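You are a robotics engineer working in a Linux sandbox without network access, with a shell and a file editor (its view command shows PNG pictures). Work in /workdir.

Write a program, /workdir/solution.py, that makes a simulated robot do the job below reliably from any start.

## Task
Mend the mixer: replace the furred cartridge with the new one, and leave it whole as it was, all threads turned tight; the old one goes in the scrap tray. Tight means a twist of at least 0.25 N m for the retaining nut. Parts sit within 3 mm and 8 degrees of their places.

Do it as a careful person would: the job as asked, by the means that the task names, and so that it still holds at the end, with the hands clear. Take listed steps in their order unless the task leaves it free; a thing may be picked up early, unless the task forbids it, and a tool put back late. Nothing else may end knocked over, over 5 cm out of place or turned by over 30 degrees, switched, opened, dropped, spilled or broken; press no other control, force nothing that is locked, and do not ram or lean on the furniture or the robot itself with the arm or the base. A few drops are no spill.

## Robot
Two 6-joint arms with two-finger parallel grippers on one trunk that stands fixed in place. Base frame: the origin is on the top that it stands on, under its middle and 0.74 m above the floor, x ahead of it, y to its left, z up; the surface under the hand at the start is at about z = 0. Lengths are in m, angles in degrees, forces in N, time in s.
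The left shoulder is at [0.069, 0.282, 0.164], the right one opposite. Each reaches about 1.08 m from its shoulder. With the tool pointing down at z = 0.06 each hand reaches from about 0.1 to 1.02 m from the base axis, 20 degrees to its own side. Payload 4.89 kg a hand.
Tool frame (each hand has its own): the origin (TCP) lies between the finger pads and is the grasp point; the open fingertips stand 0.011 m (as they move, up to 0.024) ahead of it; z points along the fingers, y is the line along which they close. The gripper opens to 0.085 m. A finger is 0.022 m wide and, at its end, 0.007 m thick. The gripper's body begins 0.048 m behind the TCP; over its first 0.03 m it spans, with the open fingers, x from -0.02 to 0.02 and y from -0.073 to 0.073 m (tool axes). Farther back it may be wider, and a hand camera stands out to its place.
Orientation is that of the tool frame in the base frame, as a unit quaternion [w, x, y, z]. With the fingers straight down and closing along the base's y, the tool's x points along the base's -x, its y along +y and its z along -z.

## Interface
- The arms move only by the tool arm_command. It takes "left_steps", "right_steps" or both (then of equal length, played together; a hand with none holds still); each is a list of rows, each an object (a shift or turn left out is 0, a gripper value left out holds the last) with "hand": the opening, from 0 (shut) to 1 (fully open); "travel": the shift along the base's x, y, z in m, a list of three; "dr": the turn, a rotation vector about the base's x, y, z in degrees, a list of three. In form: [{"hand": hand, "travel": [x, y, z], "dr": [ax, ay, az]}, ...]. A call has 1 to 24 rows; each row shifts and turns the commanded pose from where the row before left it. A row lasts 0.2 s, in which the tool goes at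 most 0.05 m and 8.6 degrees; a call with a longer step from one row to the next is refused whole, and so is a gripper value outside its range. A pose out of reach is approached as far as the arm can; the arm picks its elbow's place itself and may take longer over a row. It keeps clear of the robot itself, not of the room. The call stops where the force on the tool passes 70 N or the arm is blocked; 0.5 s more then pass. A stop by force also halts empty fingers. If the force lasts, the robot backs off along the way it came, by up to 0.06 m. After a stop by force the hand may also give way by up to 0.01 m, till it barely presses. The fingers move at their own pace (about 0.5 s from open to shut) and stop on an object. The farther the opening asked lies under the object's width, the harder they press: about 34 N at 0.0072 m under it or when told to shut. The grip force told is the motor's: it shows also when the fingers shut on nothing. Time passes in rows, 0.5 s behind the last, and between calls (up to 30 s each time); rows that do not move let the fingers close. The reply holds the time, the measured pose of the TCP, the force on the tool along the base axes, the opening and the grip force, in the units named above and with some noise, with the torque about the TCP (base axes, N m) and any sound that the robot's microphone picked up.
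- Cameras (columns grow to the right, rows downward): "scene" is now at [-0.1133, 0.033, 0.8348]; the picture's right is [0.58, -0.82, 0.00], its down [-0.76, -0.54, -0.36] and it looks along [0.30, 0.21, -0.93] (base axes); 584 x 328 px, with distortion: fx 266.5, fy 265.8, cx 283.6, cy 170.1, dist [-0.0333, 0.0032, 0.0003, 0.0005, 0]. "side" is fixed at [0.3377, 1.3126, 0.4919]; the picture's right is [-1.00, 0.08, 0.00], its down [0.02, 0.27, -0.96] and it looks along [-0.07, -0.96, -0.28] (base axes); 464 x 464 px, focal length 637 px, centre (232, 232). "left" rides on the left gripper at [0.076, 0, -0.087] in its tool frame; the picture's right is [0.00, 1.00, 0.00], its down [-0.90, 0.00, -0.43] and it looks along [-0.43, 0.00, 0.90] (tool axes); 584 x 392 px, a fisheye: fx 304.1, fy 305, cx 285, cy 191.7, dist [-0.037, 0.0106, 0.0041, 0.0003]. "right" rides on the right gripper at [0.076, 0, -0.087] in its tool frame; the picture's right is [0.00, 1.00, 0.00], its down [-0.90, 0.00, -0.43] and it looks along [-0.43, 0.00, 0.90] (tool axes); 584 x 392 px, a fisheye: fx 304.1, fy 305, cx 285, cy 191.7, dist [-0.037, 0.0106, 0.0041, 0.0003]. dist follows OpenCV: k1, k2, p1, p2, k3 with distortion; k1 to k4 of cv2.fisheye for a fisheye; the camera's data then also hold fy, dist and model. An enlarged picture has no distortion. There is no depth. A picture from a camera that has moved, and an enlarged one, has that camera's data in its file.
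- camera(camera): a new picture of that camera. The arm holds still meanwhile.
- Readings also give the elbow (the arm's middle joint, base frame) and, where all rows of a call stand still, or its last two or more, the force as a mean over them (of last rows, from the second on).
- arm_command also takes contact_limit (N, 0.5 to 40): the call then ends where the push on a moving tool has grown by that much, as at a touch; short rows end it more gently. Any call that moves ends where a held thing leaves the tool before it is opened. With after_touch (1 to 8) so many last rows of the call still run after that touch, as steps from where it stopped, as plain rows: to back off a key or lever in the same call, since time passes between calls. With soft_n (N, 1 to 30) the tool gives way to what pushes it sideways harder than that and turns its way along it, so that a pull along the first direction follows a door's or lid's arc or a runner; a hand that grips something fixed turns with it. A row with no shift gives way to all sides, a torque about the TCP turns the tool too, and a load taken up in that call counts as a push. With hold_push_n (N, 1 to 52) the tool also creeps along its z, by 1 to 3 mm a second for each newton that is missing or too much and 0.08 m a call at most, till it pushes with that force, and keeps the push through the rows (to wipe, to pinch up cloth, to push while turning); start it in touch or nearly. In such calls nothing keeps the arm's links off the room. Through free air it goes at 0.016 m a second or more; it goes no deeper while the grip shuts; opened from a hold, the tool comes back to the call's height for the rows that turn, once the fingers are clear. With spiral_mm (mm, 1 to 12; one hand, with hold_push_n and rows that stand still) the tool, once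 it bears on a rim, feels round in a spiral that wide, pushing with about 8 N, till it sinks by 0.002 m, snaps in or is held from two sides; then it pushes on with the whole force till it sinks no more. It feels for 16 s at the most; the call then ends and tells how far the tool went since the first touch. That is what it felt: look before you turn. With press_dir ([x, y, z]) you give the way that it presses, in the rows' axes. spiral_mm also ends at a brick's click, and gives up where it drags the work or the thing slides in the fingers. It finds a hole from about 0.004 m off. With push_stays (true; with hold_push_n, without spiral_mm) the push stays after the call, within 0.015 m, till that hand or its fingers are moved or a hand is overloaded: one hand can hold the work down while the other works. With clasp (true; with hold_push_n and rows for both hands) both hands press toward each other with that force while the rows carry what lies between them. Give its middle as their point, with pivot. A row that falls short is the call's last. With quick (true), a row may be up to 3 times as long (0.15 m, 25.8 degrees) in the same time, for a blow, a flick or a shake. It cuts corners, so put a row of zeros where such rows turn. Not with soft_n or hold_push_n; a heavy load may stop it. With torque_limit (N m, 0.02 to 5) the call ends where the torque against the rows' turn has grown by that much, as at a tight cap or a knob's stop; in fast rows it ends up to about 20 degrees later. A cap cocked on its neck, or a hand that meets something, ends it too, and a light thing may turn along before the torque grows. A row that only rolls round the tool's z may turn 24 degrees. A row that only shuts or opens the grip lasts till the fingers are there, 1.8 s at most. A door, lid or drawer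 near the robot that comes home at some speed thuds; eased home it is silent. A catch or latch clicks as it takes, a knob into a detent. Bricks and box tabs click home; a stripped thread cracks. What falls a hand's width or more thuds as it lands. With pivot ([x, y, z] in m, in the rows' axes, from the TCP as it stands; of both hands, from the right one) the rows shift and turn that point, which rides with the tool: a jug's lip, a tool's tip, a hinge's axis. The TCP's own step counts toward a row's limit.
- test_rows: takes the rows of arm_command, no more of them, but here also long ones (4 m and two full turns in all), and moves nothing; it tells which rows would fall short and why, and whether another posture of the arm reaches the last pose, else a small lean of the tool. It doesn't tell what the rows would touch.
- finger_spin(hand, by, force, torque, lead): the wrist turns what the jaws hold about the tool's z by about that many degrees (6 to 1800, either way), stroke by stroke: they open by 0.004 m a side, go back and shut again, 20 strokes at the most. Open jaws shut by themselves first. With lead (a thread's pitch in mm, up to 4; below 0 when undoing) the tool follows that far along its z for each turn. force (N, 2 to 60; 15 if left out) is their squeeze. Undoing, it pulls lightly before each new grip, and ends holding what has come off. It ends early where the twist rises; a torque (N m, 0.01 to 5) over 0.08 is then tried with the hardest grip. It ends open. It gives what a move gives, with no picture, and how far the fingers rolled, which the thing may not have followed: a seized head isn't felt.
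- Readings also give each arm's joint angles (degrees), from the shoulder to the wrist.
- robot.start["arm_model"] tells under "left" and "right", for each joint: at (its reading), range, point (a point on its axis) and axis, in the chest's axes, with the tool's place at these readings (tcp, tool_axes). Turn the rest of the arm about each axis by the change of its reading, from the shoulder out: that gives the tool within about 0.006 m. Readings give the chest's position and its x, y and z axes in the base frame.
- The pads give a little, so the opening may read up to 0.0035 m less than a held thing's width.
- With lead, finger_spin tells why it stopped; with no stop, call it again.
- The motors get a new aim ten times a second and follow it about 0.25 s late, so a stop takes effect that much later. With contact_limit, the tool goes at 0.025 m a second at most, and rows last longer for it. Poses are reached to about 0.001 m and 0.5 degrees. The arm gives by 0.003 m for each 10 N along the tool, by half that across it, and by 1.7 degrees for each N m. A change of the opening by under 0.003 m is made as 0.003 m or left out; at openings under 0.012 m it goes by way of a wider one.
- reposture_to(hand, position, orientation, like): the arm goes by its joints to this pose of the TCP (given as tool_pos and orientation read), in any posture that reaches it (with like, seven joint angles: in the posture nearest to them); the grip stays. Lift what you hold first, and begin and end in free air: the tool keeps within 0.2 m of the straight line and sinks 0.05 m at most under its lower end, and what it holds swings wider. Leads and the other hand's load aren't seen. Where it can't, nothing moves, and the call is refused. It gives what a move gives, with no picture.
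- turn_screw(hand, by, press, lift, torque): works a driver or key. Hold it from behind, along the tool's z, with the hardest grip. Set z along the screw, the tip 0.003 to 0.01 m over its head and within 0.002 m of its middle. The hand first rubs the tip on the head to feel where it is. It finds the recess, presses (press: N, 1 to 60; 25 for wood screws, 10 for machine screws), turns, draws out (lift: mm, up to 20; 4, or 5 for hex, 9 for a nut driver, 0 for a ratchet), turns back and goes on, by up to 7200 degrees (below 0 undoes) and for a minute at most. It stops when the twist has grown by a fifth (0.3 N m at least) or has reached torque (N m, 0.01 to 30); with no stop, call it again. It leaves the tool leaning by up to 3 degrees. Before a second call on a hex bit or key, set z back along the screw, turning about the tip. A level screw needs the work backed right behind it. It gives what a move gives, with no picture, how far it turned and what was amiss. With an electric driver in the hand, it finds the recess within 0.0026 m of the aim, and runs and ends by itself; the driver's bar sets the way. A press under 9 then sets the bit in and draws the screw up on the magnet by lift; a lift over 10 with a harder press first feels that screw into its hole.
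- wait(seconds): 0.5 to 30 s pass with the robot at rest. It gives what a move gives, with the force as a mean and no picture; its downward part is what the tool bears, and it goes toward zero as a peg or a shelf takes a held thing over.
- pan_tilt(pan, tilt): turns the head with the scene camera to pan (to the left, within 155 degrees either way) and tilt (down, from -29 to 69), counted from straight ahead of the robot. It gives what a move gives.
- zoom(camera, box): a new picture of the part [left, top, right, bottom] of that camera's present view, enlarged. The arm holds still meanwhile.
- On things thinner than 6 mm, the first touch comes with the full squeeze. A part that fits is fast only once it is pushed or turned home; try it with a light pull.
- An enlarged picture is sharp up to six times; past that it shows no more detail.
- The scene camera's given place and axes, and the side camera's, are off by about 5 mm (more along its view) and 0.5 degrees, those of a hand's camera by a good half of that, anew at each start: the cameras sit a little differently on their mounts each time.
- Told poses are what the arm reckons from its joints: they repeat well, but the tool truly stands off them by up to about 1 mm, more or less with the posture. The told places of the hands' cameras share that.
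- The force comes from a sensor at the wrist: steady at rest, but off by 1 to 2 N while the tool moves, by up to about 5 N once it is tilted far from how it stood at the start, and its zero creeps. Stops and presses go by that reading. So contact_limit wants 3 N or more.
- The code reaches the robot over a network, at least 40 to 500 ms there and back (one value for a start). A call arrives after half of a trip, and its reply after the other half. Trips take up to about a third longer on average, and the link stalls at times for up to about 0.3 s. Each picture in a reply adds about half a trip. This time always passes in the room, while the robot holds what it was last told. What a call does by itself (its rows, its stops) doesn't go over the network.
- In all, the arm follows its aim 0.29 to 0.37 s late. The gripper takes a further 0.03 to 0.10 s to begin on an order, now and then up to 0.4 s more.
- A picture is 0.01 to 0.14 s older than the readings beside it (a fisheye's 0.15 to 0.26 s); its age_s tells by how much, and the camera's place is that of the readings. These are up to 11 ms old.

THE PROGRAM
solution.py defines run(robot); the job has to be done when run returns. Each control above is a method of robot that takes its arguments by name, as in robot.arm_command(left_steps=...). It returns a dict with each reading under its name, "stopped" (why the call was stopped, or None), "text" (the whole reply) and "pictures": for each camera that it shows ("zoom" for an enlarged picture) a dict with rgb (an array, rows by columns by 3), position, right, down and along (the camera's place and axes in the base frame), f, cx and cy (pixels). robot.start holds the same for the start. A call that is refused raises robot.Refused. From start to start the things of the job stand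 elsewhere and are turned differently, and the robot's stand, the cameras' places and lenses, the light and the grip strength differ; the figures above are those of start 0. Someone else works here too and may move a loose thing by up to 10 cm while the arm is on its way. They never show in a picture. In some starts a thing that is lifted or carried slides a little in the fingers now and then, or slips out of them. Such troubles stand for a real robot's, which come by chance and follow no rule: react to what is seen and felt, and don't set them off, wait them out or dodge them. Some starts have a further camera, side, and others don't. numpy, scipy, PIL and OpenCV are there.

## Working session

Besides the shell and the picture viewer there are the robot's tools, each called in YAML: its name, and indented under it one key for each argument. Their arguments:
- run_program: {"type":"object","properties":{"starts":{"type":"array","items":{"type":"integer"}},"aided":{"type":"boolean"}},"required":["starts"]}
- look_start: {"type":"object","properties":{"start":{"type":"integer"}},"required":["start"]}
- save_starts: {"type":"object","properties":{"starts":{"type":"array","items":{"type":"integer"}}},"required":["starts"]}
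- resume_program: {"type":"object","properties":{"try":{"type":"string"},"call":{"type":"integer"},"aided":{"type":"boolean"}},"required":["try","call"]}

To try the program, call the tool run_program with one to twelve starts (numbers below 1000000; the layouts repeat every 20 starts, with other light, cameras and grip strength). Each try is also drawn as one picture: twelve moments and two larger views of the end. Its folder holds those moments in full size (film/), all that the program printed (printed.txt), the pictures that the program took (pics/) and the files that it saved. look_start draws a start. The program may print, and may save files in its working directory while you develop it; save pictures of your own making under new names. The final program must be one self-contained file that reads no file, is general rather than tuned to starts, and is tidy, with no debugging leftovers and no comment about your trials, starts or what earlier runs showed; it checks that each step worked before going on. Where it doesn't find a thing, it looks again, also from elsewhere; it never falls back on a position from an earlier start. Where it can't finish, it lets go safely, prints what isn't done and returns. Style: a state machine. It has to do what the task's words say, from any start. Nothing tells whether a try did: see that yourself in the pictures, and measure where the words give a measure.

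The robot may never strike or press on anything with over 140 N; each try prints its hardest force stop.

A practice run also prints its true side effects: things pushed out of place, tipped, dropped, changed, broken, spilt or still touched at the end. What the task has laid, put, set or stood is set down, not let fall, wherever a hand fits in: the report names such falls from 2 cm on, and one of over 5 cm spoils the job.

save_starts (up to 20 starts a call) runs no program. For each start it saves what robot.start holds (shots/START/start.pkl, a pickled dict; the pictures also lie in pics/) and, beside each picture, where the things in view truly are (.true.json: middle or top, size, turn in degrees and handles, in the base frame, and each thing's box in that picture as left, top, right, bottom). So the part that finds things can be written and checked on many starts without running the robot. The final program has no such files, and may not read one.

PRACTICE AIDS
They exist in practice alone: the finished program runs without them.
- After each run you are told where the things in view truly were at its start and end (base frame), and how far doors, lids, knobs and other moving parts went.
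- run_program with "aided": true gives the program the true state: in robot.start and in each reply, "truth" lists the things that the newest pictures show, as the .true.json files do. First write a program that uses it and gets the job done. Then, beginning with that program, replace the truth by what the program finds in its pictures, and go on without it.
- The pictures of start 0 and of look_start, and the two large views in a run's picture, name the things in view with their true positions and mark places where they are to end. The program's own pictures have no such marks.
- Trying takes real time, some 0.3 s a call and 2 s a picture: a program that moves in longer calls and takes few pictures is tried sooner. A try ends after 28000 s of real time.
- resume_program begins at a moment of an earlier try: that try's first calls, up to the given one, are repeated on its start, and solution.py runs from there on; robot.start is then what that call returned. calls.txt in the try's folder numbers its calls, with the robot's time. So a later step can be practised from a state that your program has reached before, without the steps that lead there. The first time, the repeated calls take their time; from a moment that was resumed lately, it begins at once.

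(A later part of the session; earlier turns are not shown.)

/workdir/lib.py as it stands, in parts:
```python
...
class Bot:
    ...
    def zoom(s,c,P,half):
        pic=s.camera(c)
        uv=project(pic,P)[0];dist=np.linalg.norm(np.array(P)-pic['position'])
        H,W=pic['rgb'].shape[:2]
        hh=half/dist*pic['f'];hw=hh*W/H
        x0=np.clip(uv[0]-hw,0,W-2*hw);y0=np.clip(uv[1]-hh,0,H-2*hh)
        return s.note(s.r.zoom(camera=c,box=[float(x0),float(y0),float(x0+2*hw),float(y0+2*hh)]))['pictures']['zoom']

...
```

View /workdir/start0/pics/000_scene.png

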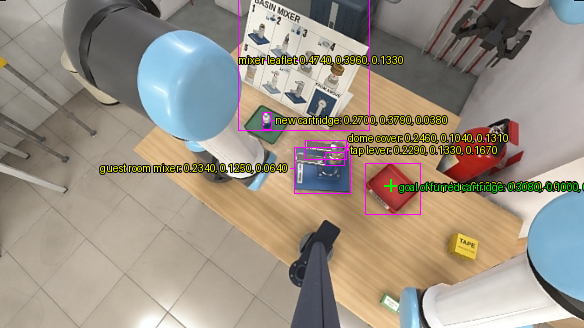

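```bash
cd /workdir; for d in runs/*; do echo $d $(ls $d/pics 2>/dev/null | grep png | tr '\n' ' '); done; cat mont.py; cat shots/0/pics/000_scene.true.json; echo; cat shots/0/pics/000_right.json
```

```text
runs/002_start6 000_left.png 000_right.png 000_scene.png 000_side.png 001_zoom.png 002_zoom.png 003_zoom.png 004_zoom.png 005_zoom.png 006_zoom.png 007_zoom.png 008_zoom.png
runs/003_start6 000_left.png 000_right.png 000_scene.png 000_side.png 002_left.png 003_left.png 004_zoom.png 005_left.png 006_zoom.png 007_left.png 008_zoom.png 009_left.png 010_zoom.png 014_left.png 015_zoom.png 019_right.png 020_zoom.png 021_side.png 022_zoom.png
runs/004_start6 000_left.png 000_right.png 000_scene.png 000_side.png 006_side.png 007_zoom.png 025_side.png 026_zoom.png 029_side.png 030_zoom.png 031_right.png 032_zoom.png
runs/005_start6 033_zoom.png 040_right.png 042_right.png 043_zoom.png 061_side.png 062_zoom.png
runs/006_start6 034_zoom.png 043_right.png 045_right.png 046_zoom.png 061_side.png 062_zoom.png 063_right.png 064_zoom.png
runs/007_start6 065_zoom.png 073_right.png 074_zoom.png 077_right.png 078_zoom.png 079_side.png 080_zoom.png 096_right.png 099_right.png
runs/008_start6 101_right.png 104_right.png 107_right.png 110_right.png 113_right.png 116_right.png 119_right.png 120_side.png 121_zoom.png
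runs/009_start6 102_right.png 112_right.png 124_right.png 136_right.png 141_side.png 142_zoom.png 144_side.png 145_zoom.png 146_right.png 147_zoom.png
runs/010_start6 148_zoom.png 159_right.png 160_zoom.png 165_right.png 166_zoom.png 186_side.png 187_zoom.png 188_right.png 189_zoom.png
runs/011_start6 190_zoom.png 200_right.png 201_zoom.png 208_right.png 209_zoom.png 215_right.png 216_zoom.png
runs/012_start6 191_zoom.png 199_scene.png 201_scene.png 203_scene.png 209_scene.png 212_right.png 213_zoom.png 220_right.png 221_zoom.png 226_right.png 227_zoom.png
runs/013_start6 191_zoom.png 208_right.png 209_zoom.png 216_right.png 217_zoom.png 219_right.png 220_zoom.png
runs/014_start6 221_zoom.png 233_right.png 237_right.png 244_right.png 245_zoom.png 252_right.png 262_right.png 263_zoom.png 267_right.png 268_zoom.png
runs/015_start6 269_zoom.png 276_right.png 285_right.png 294_right.png 302_right.png 315_right.png 337_right.png
runs/016_start6 338_right.png 350_right.png 371_right.png
runs/017_start1 000_left.png 000_right.png 000_scene.png 000_side.png 035_right.png 053_right.png
runs/017_start12 000_left.png 000_right.png 000_scene.png 000_side.png 033_right.png 051_right.png
runs/017_start7 000_left.png 000_right.png 000_scene.png 000_side.png 035_right.png 052_right.png
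runs/018_start3 000_left.png 000_right.png 000_scene.png 000_side.png 047_right.png
runs/018_start7 000_left.png 000_right.png 000_scene.png 000_side.png 035_right.png
import sys
from PIL import Image, ImageDraw
def mont(out,files,cols=3,scale=1.0):
    ims=[Image.open(f).convert('RGB') for f in files]
    ims=[i.resize((int(i.width*scale),int(i.height*scale)),Image.LANCZOS) for i in ims]
    w=max(i.width for i in ims);h=max(i.height for i in ims)
    rows=(len(ims)+cols-1)//cols
    W=Image.new('RGB',(w*cols,h*rows))
    for k,i in enumerate(ims):
        W.paste(i,((k%cols)*w,(k//cols)*h))
        ImageDraw.Draw(W).text(((k%cols)*w+3,(k//cols)*h+3),files[k].split('/')[-1],fill=(255,0,255))
    W.save(out)
if __name__=='__main__':
    mont(sys.argv[1],sys.argv[4:],int(sys.argv[2]),float(sys.argv[3]))
{"time_s": 0.0, "things": [{"name": "guest room mixer", "centre": [0.234, 0.125, 0.064], "size": [0.15, 0.188, 0.127], "yaw": -148.0, "tilt": 0, "foot_top_z": [0.0, 0.127], "box": [294, 147, 350, 193]}, {"name": "new cartridge", "centre": [0.27, 0.379, 0.038], "size": [0.035, 0.037, 0.068], "yaw": -87.0, "tilt": 0, "foot_top_z": [0.004, 0.072], "box": [262, 112, 271, 129]}, {"name": "dome cover", "centre": [0.246, 0.104, 0.131], "size": [0.052, 0.052, 0.032], "yaw": -148.0, "tilt": 0, "foot_top_z": [0.115, 0.148], "box": [325, 152, 344, 165]}, {"name": "tap lever", "centre": [0.229, 0.133, 0.167], "size": [0.048, 0.116, 0.032], "yaw": -148.0, "tilt": 0, "foot_top_z": [0.151, 0.184], "box": [305, 140, 346, 159]}, {"name": "scrap", "top": [0.308, -0.1, 0.004], "size": [0.124, 0.114], "yaw": -106.0}, {"name": "mixer leaflet", "centre": [0.474, 0.396, 0.133], "size": [0.42, 0.193, 0.265], "yaw": -90.0, "tilt": 0, "foot_top_z": [0.0, 0.265], "box": [238, -6, 369, 130]}, {"name":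 "plant bay light switch", "centre": [0.46, -0.455, 0.344], "handles": [[0.455, -0.455, 0.346]], "moves": "turns", "axis": [0.0, 1.0, 0.0], "pivot": [0.466, -0.455, 0.343], "now": 18.0, "shut_open": [0.0, 18.0]}, {"name": "scrap tray", "centre": [0.308, -0.1, 0.015], "size": [0.13, 0.12, 0.03], "yaw": -106.0, "tilt": 0, "foot_top_z": [0.0, 0.03], "box": [365, 163, 420, 214]}]}
{"position": [0.4815, -0.0546, 0.4424], "right": [0.0021, 1.0, 0.0021], "down": [0.9018, -0.0029, 0.4321], "along": [0.4321, 0.001, -0.9018], "f": 304.1, "cx": 285.0, "cy": 191.7, "fy": 305.0, "dist": [-0.037, 0.0106, 0.0041, 0.0003], "model": "fisheye", "age_s": 0.21}
```

```bash
cd /workdir; python3 mont.py v/a.png 3 0.9 runs/003_start6/pics/{003_left,004_zoom,005_left,006_zoom,007_left,008_zoom,009_left,010_zoom,015_zoom}.png; python3 mont.py v/b.png 3 0.8 runs/004_start6/pics/{031_right,032_zoom}.png runs/006_start6/pics/{046_zoom,064_zoom}.png runs/007_start6/pics/{074_zoom,078_zoom}.png runs/009_start6/pics/147_zoom.png runs/010_start6/pics/{160_zoom,166_zoom,189_zoom}.png runs/013_start6/pics/{209_zoom,217_zoom}.png
```

```text
(no output)
```

View /workdir/v/a.png

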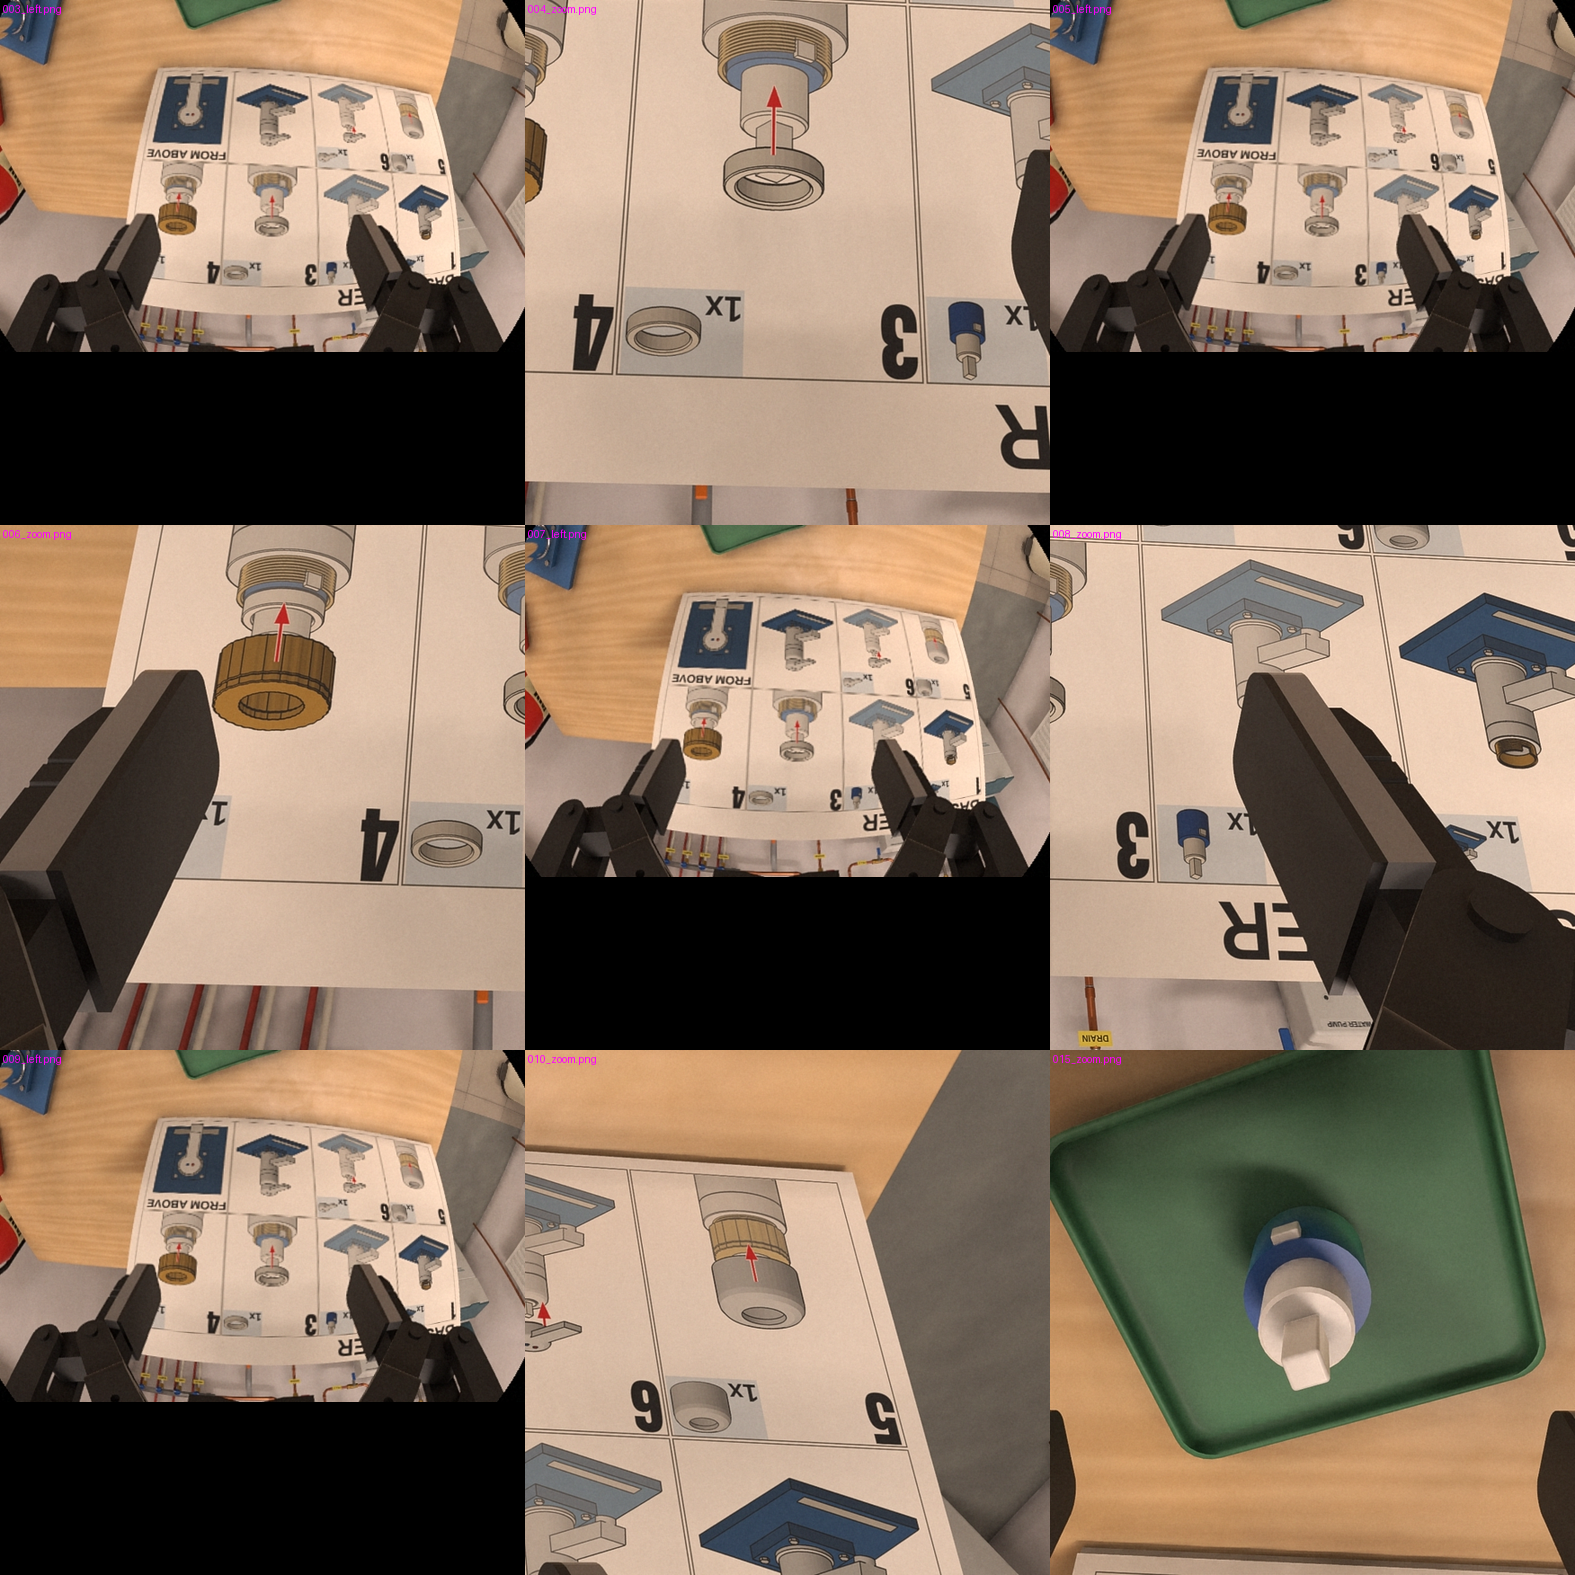

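View /workdir/v/b.png

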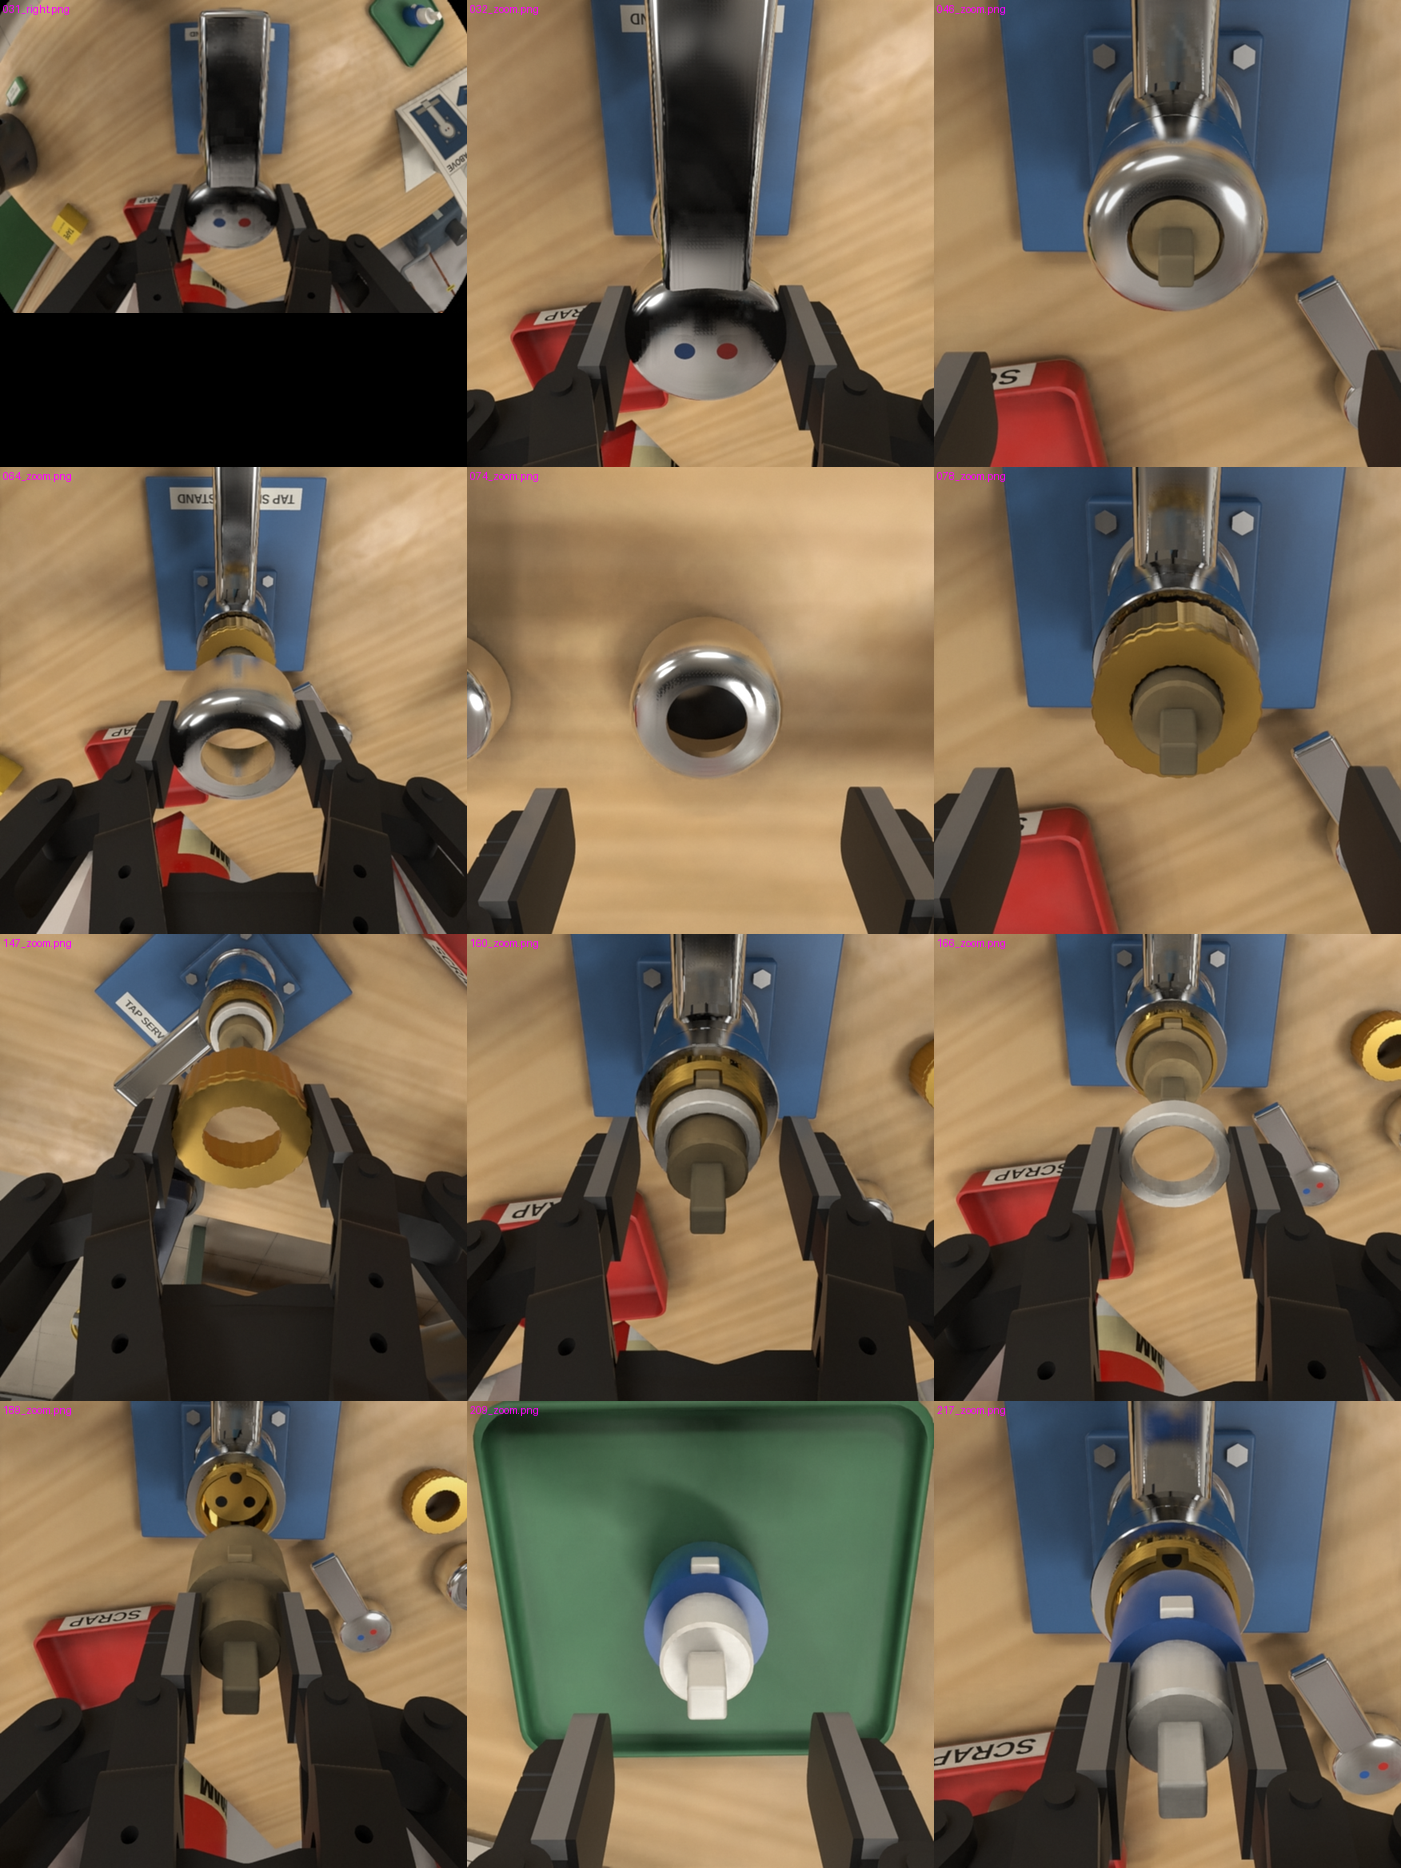

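```bash
cd /workdir; python3 - <<'E'
import json,glob
for n in range(20):
    T={}
    for f in glob.glob(f'shots/{n}/pics/*.true.json'):
        for t in json.load(open(f))['things']: T[t['name']]=t
    g=lambda k:next((v for a,v in T.items() if k in a),None)
    m=next((v for a,v in T.items() if 'mixer' in a and 'leaflet' not in a),None)
    def s(t): return f"{t['centre'][0]:.3f},{t['centre'][1]:+.3f} y{t.get('yaw'):.0f}" if t else '-'
    d=g('dome');
    print(n,'axis',s(d),'| new',s(g('new cart')),'| scrap',s(g('scrap tray')),'| leaf',s(g('leaflet')),'| tape',s(g('tape')), '| sz',m and m['size'],[k for k in T if not any(x in k for x in ('mixer','dome','new c','scrap','tape','tap lever','switch','spares'))])
E
python3 mont.py v/a.png 4 0.8 $(for n in $(seq 0 19); do echo shots/$n/pics/000_scene.png; done)
```

```text
0 axis 0.246,+0.104 y-148 | new 0.270,+0.379 y-87 | scrap 0.308,-0.100 y-106 | leaf 0.474,+0.396 y-90 | tape - | sz [0.15, 0.188, 0.127] []
1 axis 0.257,+0.007 y-94 | new 0.205,+0.232 y-98 | scrap 0.250,-0.311 y-85 | leaf 0.497,+0.277 y-90 | tape - | sz [0.15, 0.188, 0.127] []
2 axis 0.253,+0.133 y-102 | new 0.260,+0.360 y-55 | scrap 0.321,-0.116 y-107 | leaf 0.585,+0.418 y-92 | tape - | sz [0.15, 0.188, 0.127] []
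3 axis 0.201,+0.055 y-146 | new 0.313,+0.300 y-94 | scrap 0.320,-0.199 y-115 | leaf 0.601,+0.358 y-90 | tape - | sz [0.15, 0.188, 0.127] []
4 axis 0.279,+0.058 y-76 | new 0.302,+0.371 y-82 | scrap 0.326,-0.187 y-108 | leaf 0.588,+0.357 y-92 | tape - | sz [0.15, 0.188, 0.127] []
5 axis 0.223,+0.095 y-82 | new 0.308,+0.402 y-122 | scrap - | leaf 0.557,+0.447 y-95 | tape - | sz [0.15, 0.188, 0.127] []
6 axis 0.244,-0.014 y-122 | new 0.256,+0.309 y-72 | scrap 0.363,-0.214 y-113 | leaf 0.492,+0.420 y-93 | tape - | sz [0.15, 0.188, 0.127] []
7 axis 0.247,+0.055 y-95 | new 0.281,+0.402 y-75 | scrap 0.309,-0.146 y-56 | leaf 0.557,+0.447 y-94 | tape - | sz [0.15, 0.188, 0.127] []
8 axis 0.215,+0.130 y-63 | new 0.269,+0.339 y-75 | scrap - | leaf 0.530,+0.336 y-92 | tape - | sz [0.15, 0.188, 0.127] []
9 axis 0.221,+0.133 y-109 | new 0.278,+0.386 y-114 | scrap - | leaf 0.554,+0.389 y-89 | tape - | sz [0.15, 0.188, 0.127] []
10 axis 0.208,+0.045 y-62 | new 0.235,+0.283 y-88 | scrap - | leaf 0.435,+0.408 y-89 | tape - | sz [0.15, 0.188, 0.127] []
11 axis 0.240,+0.056 y-122 | new 0.275,+0.292 y-97 | scrap 0.372,-0.158 y-101 | leaf 0.522,+0.439 y-78 | tape - | sz [0.15, 0.188, 0.127] []
12 axis 0.260,+0.064 y-53 | new 0.267,+0.355 y-122 | scrap 0.332,-0.163 y-86 | leaf 0.483,+0.428 y-88 | tape 0.260,-0.360 y-79 | sz [0.15, 0.188, 0.127] []
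13 axis 0.235,+0.089 y-71 | new 0.313,+0.370 y-117 | scrap 0.306,-0.173 y-91 | leaf 0.527,+0.449 y-94 | tape - | sz [0.15, 0.188, 0.127] []
14 axis 0.266,+0.071 y-73 | new 0.270,+0.292 y-104 | scrap 0.347,-0.141 y-111 | leaf 0.520,+0.464 y-92 | tape - | sz [0.15, 0.188, 0.127] []
15 axis 0.233,-0.029 y-85 | new 0.275,+0.291 y-90 | scrap - | leaf 0.481,+0.330 y-87 | tape - | sz [0.15, 0.188, 0.127] []
16 axis 0.207,+0.079 y-21 | new 0.322,+0.308 y-91 | scrap 0.307,-0.173 y-108 | leaf 0.539,+0.403 y-79 | tape - | sz [0.15, 0.188, 0.127] []
17 axis 0.234,+0.057 y-88 | new 0.298,+0.361 y-106 | scrap 0.362,-0.216 y-67 | leaf 0.542,+0.403 y-84 | tape - | sz [0.15, 0.188, 0.127] []
18 axis 0.260,+0.127 y-105 | new 0.273,+0.375 y-98 | scrap - | leaf 0.512,+0.373 y-97 | tape - | sz [0.15, 0.188, 0.127] []
19 axis 0.228,+0.205 y-89 | new 0.317,+0.392 y-104 | scrap - | leaf 0.524,+0.397 y-85 | tape - | sz [0.15, 0.188, 0.127] []
```

View /workdir/v/a.png

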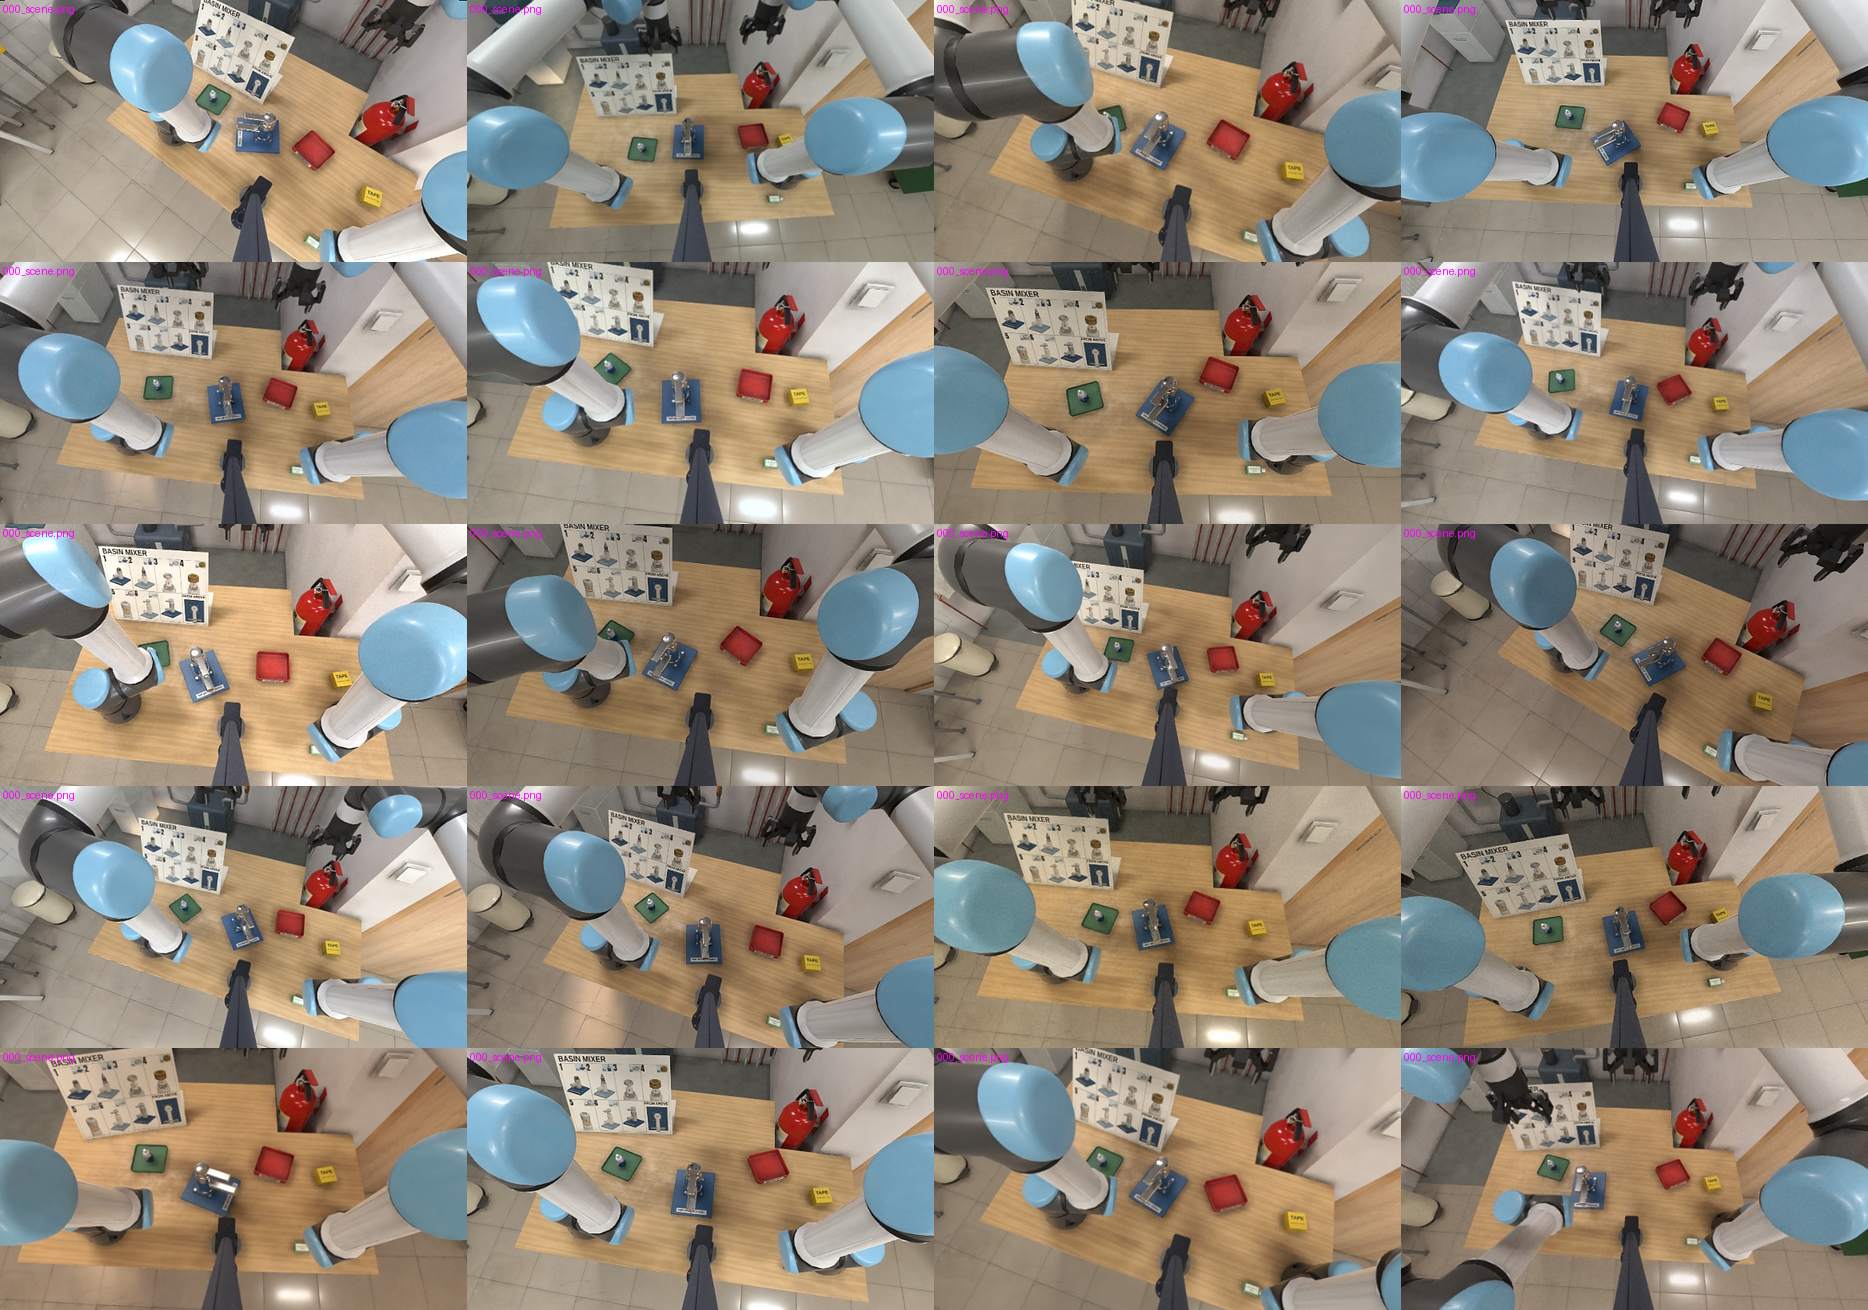

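```bash
cd /workdir; python3 - <<'E'
import json,glob
for f in sorted(glob.glob('runs/*/pics/*zoom.json')):
    d=json.load(open(f))
    if f[5:8] in('002',): continue
    print(f[5:8],f[-13:-10],d['position'],d['along'],round(d['f']),round(d['cx']),round(d['cy']))
E
python3 - <<'E'
import pickle
s=pickle.load(open('/workdir/shots/0/start.pkl','rb'))
print(s.keys())
for h in ('left','right'):
    print(h,s['arm_model'][h])
print(s['text'])
E
```

```text
003 004 [0.263, 0.3491, 0.3633] [0.6485, 0.0046, -0.7612] 897 224 19
003 006 [0.263, 0.3491, 0.3633] [0.6485, 0.0047, -0.7612] 853 563 22
003 008 [0.2631, 0.3491, 0.3633] [0.6484, 0.0046, -0.7613] 804 -81 32
003 010 [0.2631, 0.3491, 0.3633] [0.6484, 0.0046, -0.7613] 849 -302 430
003 015 [0.1792, 0.3095, 0.1965] [0.4289, -0.0024, -0.9034] 705 292 285
003 020 [0.1686, -0.0143, 0.3162] [0.4283, 0.0007, -0.9036] 688 291 284
003 022 [-0.0205, 1.104, 0.659] [0.3223, -0.8369, -0.4424] 4193 -286 332
004 007 [-0.0205, 1.104, 0.659] [0.3223, -0.8369, -0.4424] 4193 -286 332
004 026 [-0.0205, 1.104, 0.659] [0.3223, -0.8369, -0.4424] 4193 -286 332
004 030 [-0.0205, 1.104, 0.659] [0.3223, -0.8369, -0.4424] 4155 -287 423
004 032 [0.1795, 0.0256, 0.3209] [0.3634, -0.2266, -0.9036] 497 290 292
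005 033 [0.1796, 0.0255, 0.3209] [0.3637, -0.2267, -0.9035] 497 290 292
005 043 [0.1799, 0.0255, 0.3169] [0.3599, -0.2274, -0.9049] 844 288 306
005 062 [-0.0205, 1.104, 0.659] [0.3223, -0.8369, -0.4424] 4193 -286 330
006 034 [0.1796, 0.0253, 0.3207] [0.3635, -0.2266, -0.9036] 497 290 292
006 046 [0.18, 0.0264, 0.3165] [0.3642, -0.2321, -0.9019] 842 291 310
006 062 [-0.0205, 1.104, 0.659] [0.3223, -0.8369, -0.4424] 4868 -374 416
006 064 [0.1801, 0.0256, 0.2966] [0.3642, -0.2305, -0.9024] 368 290 242
007 065 [0.1801, 0.0257, 0.2968] [0.3645, -0.2307, -0.9022] 368 290 242
007 074 [0.3636, 0.1005, 0.1866] [0.4311, -0.004, -0.9023] 652 291 304
007 078 [0.1793, 0.0252, 0.286] [0.3663, -0.2232, -0.9033] 743 295 261
007 080 [-0.0205, 1.104, 0.659] [0.3223, -0.8369, -0.4424] 7315 -675 455
008 121 [-0.0205, 1.104, 0.659] [0.3223, -0.8369, -0.4424] 7315 -675 455
009 142 [-0.0205, 1.104, 0.659] [0.3223, -0.8369, -0.4424] 7315 -676 457
009 145 [-0.0205, 1.104, 0.659] [0.3223, -0.8369, -0.4424] 7315 -676 457
009 147 [0.3161, 0.0074, 0.308] [-0.4074, -0.1251, -0.9047] 424 295 132
010 148 [0.3162, 0.0075, 0.3081] [-0.4074, -0.1253, -0.9046] 424 295 132
010 160 [0.1804, 0.0258, 0.2398] [0.3625, -0.2299, -0.9032] 496 296 163
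010 166 [0.1803, 0.0256, 0.3016] [0.3627, -0.23, -0.9031] 533 292 176
010 187 [-0.0205, 1.104, 0.659] [0.3223, -0.8369, -0.4424] 4859 -374 417
010 189 [0.1789, 0.0253, 0.3286] [0.3675, -0.2275, -0.9018] 533 291 176
011 190 [0.179, 0.0254, 0.3287] [0.3675, -0.2274, -0.9018] 533 291 176
011 201 [0.2106, 0.1607, 0.1967] [0.4257, 0.0521, -0.9034] 537 -240 331
011 209 [0.2185, -0.101, 0.277] [0.3056, -0.2997, -0.9038] 292 -42 626
011 216 [0.2185, -0.1011, 0.2375] [0.3057, -0.2999, -0.9037] 276 -8 591
012 191 [0.179, 0.0252, 0.3285] [0.3673, -0.2273, -0.9019] 533 291 176
012 213 [0.1899, 0.2609, 0.1967] [0.4167, 0.1125, -0.9021] 785 140 280
012 221 [0.1876, 0.0003, 0.2767] [0.3509, -0.2444, -0.904] 638 183 339
012 227 [0.1877, 0.0002, 0.2375] [0.3507, -0.2442, -0.9041] 436 172 247
013 191 [0.179, 0.0252, 0.3285] [0.3673, -0.2273, -0.9019] 533 291 176
013 209 [0.1852, 0.2861, 0.1965] [0.4107, 0.1317, -0.9022] 797 292 289
013 217 [0.1804, 0.0261, 0.2771] [0.3619, -0.2295, -0.9035] 696 295 244
013 220 [0.1806, 0.0258, 0.2689] [0.3621, -0.2299, -0.9034] 653 294 228
014 221 [0.1807, 0.026, 0.2689] [0.3622, -0.2301, -0.9033] 653 294 228
014 245 [0.1786, 0.0262, 0.2632] [0.3661, -0.2336, -0.9007] 573 289 189
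014 263 [0.2821, -0.0816, 0.2611] [-0.2165, 0.375, -0.9013] 562 293 184
014 268 [0.282, -0.0815, 0.2341] [-0.2164, 0.3735, -0.9021] 467 293 146
015 269 [0.282, -0.0816, 0.234] [-0.2166, 0.3729, -0.9023] 467 293 146
dict_keys(['stopped', 'text', 'time', 'left_tool_pos', 'left_orientation', 'left_force', 'left_moment', 'left_gripper_width', 'left_gripper_force', 'left_joint angles', 'left_elbow', 'right_tool_pos', 'right_orientation', 'right_force', 'right_moment', 'right_gripper_width', 'right_gripper_force', 'right_joint angles', 'right_elbow', 'chest position', 'chest axes', 'head pan, tilt', 'pictures', 'arm_model'])
left {'at': [-3.58, -10.67, 0.01, 85.12, 74.44, 90.02, -3.62], 'range': [[-170.0, 170.0], [-95.0, 112.0], [0.0, 0.0], [2.0, 164.0], [-66.0, 273.0], [-170.0, 170.0], [-175.0, 175.0]], 'point': [[0.06, 0.42, 0.0], [0.0686, 0.2823, 0.0], [0.0686, 0.2823, 0.0], [-0.0181, 0.4081, 0.4177], [0.3588, 0.4317, 0.5228], [0.3667, 0.3049, 0.5228], [0.4665, 0.3112, 0.4228]], 'axis': [[0.0, 0.0, -1.0], [-0.0624, 0.9981, 0.0], [0.0, 0.0, 0.0], [-0.0624, 0.9981, 0.0], [0.0624, -0.9981, 0.0], [0.9981, 0.0624, -0.0002], [0.0002, -0.0003, 1.0]], 'slides': [False, False, False, False, False, False, False], 'tcp': [0.4665, 0.3112, 0.2807], 'tool_axes': [[-1.0, 0.0007, 0.0002], [0.0007, 1.0, 0.0003], [-0.0002, 0.0003, -1.0]]}
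right {'at': [23.72, 15.26, 0.0, 71.27, 86.61, 89.97, 23.75], 'range': [[-170.0, 170.0], [-95.0, 112.0], [0.0, 0.0], [2.0, 164.0], [-66.0, 273.0], [-170.0, 170.0], [-175.0, 175.0]], 'point': [[0.06, -0.42, 0.0], [0.0045, -0.2937, 0.0], [0.0045, -0.2937, 0.0], [0.1596, -0.3686, 0.4101], [0.5178, -0.2112, 0.4338], [0.4667, -0.0949, 0.4338], [0.5584, -0.0546, 0.334]], 'axis': [[0.0, 0.0, 1.0], [-0.4023, 0.9155, 0.0], [0.0, 0.0, 0.0], [-0.4023, 0.9155, 0.0], [0.4023, -0.9155, 0.0], [-0.9155, -0.4023, -0.0015], [0.0012, 0.001, -1.0]], 'slides': [False, False, False, False, False, False, False], 'tcp': [0.5586, -0.0544, 0.1919], 'tool_axes': [[-1.0, 0.0005, -0.0012], [0.0005, 1.0, 0.001], [0.0012, 0.001, -1.0]]}
time: 0.0
left_tool_pos: [0.4667, 0.3113, 0.4447]
left_orientation: [0.0, 0.001, 1.0, 0.0]
left_force: [-0.3, -0.1, -0.1]
left_moment: [0.02, -0.04, 0.0]
left_gripper_width: 0.0851
left_gripper_force: 0.1
left_joint angles: [-3.6, -10.7, 0.0, 85.1, 74.4, 90.0, -3.6]
left_elbow: [-0.0178, 0.4081, 0.582]
right_tool_pos: [0.5585, -0.0545, 0.356]
right_orientation: [0.001, 0.0, 1.0, 0.001]
right_force: [-0.1, -0.1, 0.4]
right_moment: [0.01, -0.01, 0.0]
right_gripper_width: 0.0851
right_gripper_force: 0.0
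right_joint angles: [23.7, 15.3, 0.0, 71.3, 86.6, 90.0, 23.8]
right_elbow: [0.1598, -0.369, 0.5739]
chest position: [-0.0, 0.0001, 0.164]
chest axes: [[1.0, -0.0002, 0.0], [0.0002, 1.0, 0.0], [0.0, 0.0, 1.0]]
head pan, tilt: [35.3, 68.8]
```

```bash
cd /workdir; python3 mont.py v/a.png 3 1.0 runs/002_start6/pics/00{1,2,3,4,5,6}_zoom.png runs/003_start6/pics/{020_zoom,022_zoom}.png runs/004_start6/pics/007_zoom.png; cat runs/016_start6/calls.txt | tail -70 | cut -c1-200
```

```text
249 347.5 s arm_command
250 348.8 s arm_command
251 349.7 s arm_command
252 352.0 s arm_command
253 354.2 s arm_command
254 355.6 s arm_command
255 355.7 s camera
256 357.2 s arm_command
257 358.7 s arm_command
258 360.2 s arm_command
259 361.7 s arm_command
260 363.2 s arm_command
261 364.7 s arm_command
262 366.2 s arm_command
263 367.7 s arm_command
264 369.2 s arm_command
265 370.6 s arm_command
266 372.1 s arm_command
267 372.2 s camera
268 374.2 s arm_command
269 375.5 s arm_command
270 378.6 s arm_command
271 380.7 s arm_command
272 382.6 s arm_command
273 384.0 s arm_command
274 385.9 s arm_command
275 388.0 s arm_command
276 389.1 s arm_command
277 391.2 s arm_command
278 392.5 s arm_command
279 393.8 s arm_command
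280 395.1 s arm_command
281 396.3 s arm_command
282 397.6 s arm_command
283 398.9 s arm_command
284 400.2 s arm_command
285 401.5 s arm_command
286 402.8 s arm_command
287 402.9 s camera
288 404.2 s arm_command
289 406.3 s arm_command
290 407.6 s arm_command
291 408.9 s arm_command
292 410.2 s arm_command
293 411.5 s arm_command
294 412.8 s arm_command
295 414.0 s arm_command
296 415.3 s arm_command
297 416.6 s arm_command
298 417.9 s arm_command
299 418.0 s camera
300 420.4 s arm_command
301 422.3 s arm_command
302 424.2 s arm_command
303 426.0 s arm_command
304 427.5 s arm_command
305 429.4 s arm_command
306 431.3 s arm_command
307 432.4 s arm_command
308 434.4 s arm_command
309 435.7 s arm_command
310 436.9 s arm_command
311 438.2 s arm_command
312 439.5 s arm_command
313 440.8 s arm_command
314 442.1 s arm_command
315 443.4 s arm_command
316 444.7 s arm_command
317 446.0 s arm_command
318 446.1 s camera
```

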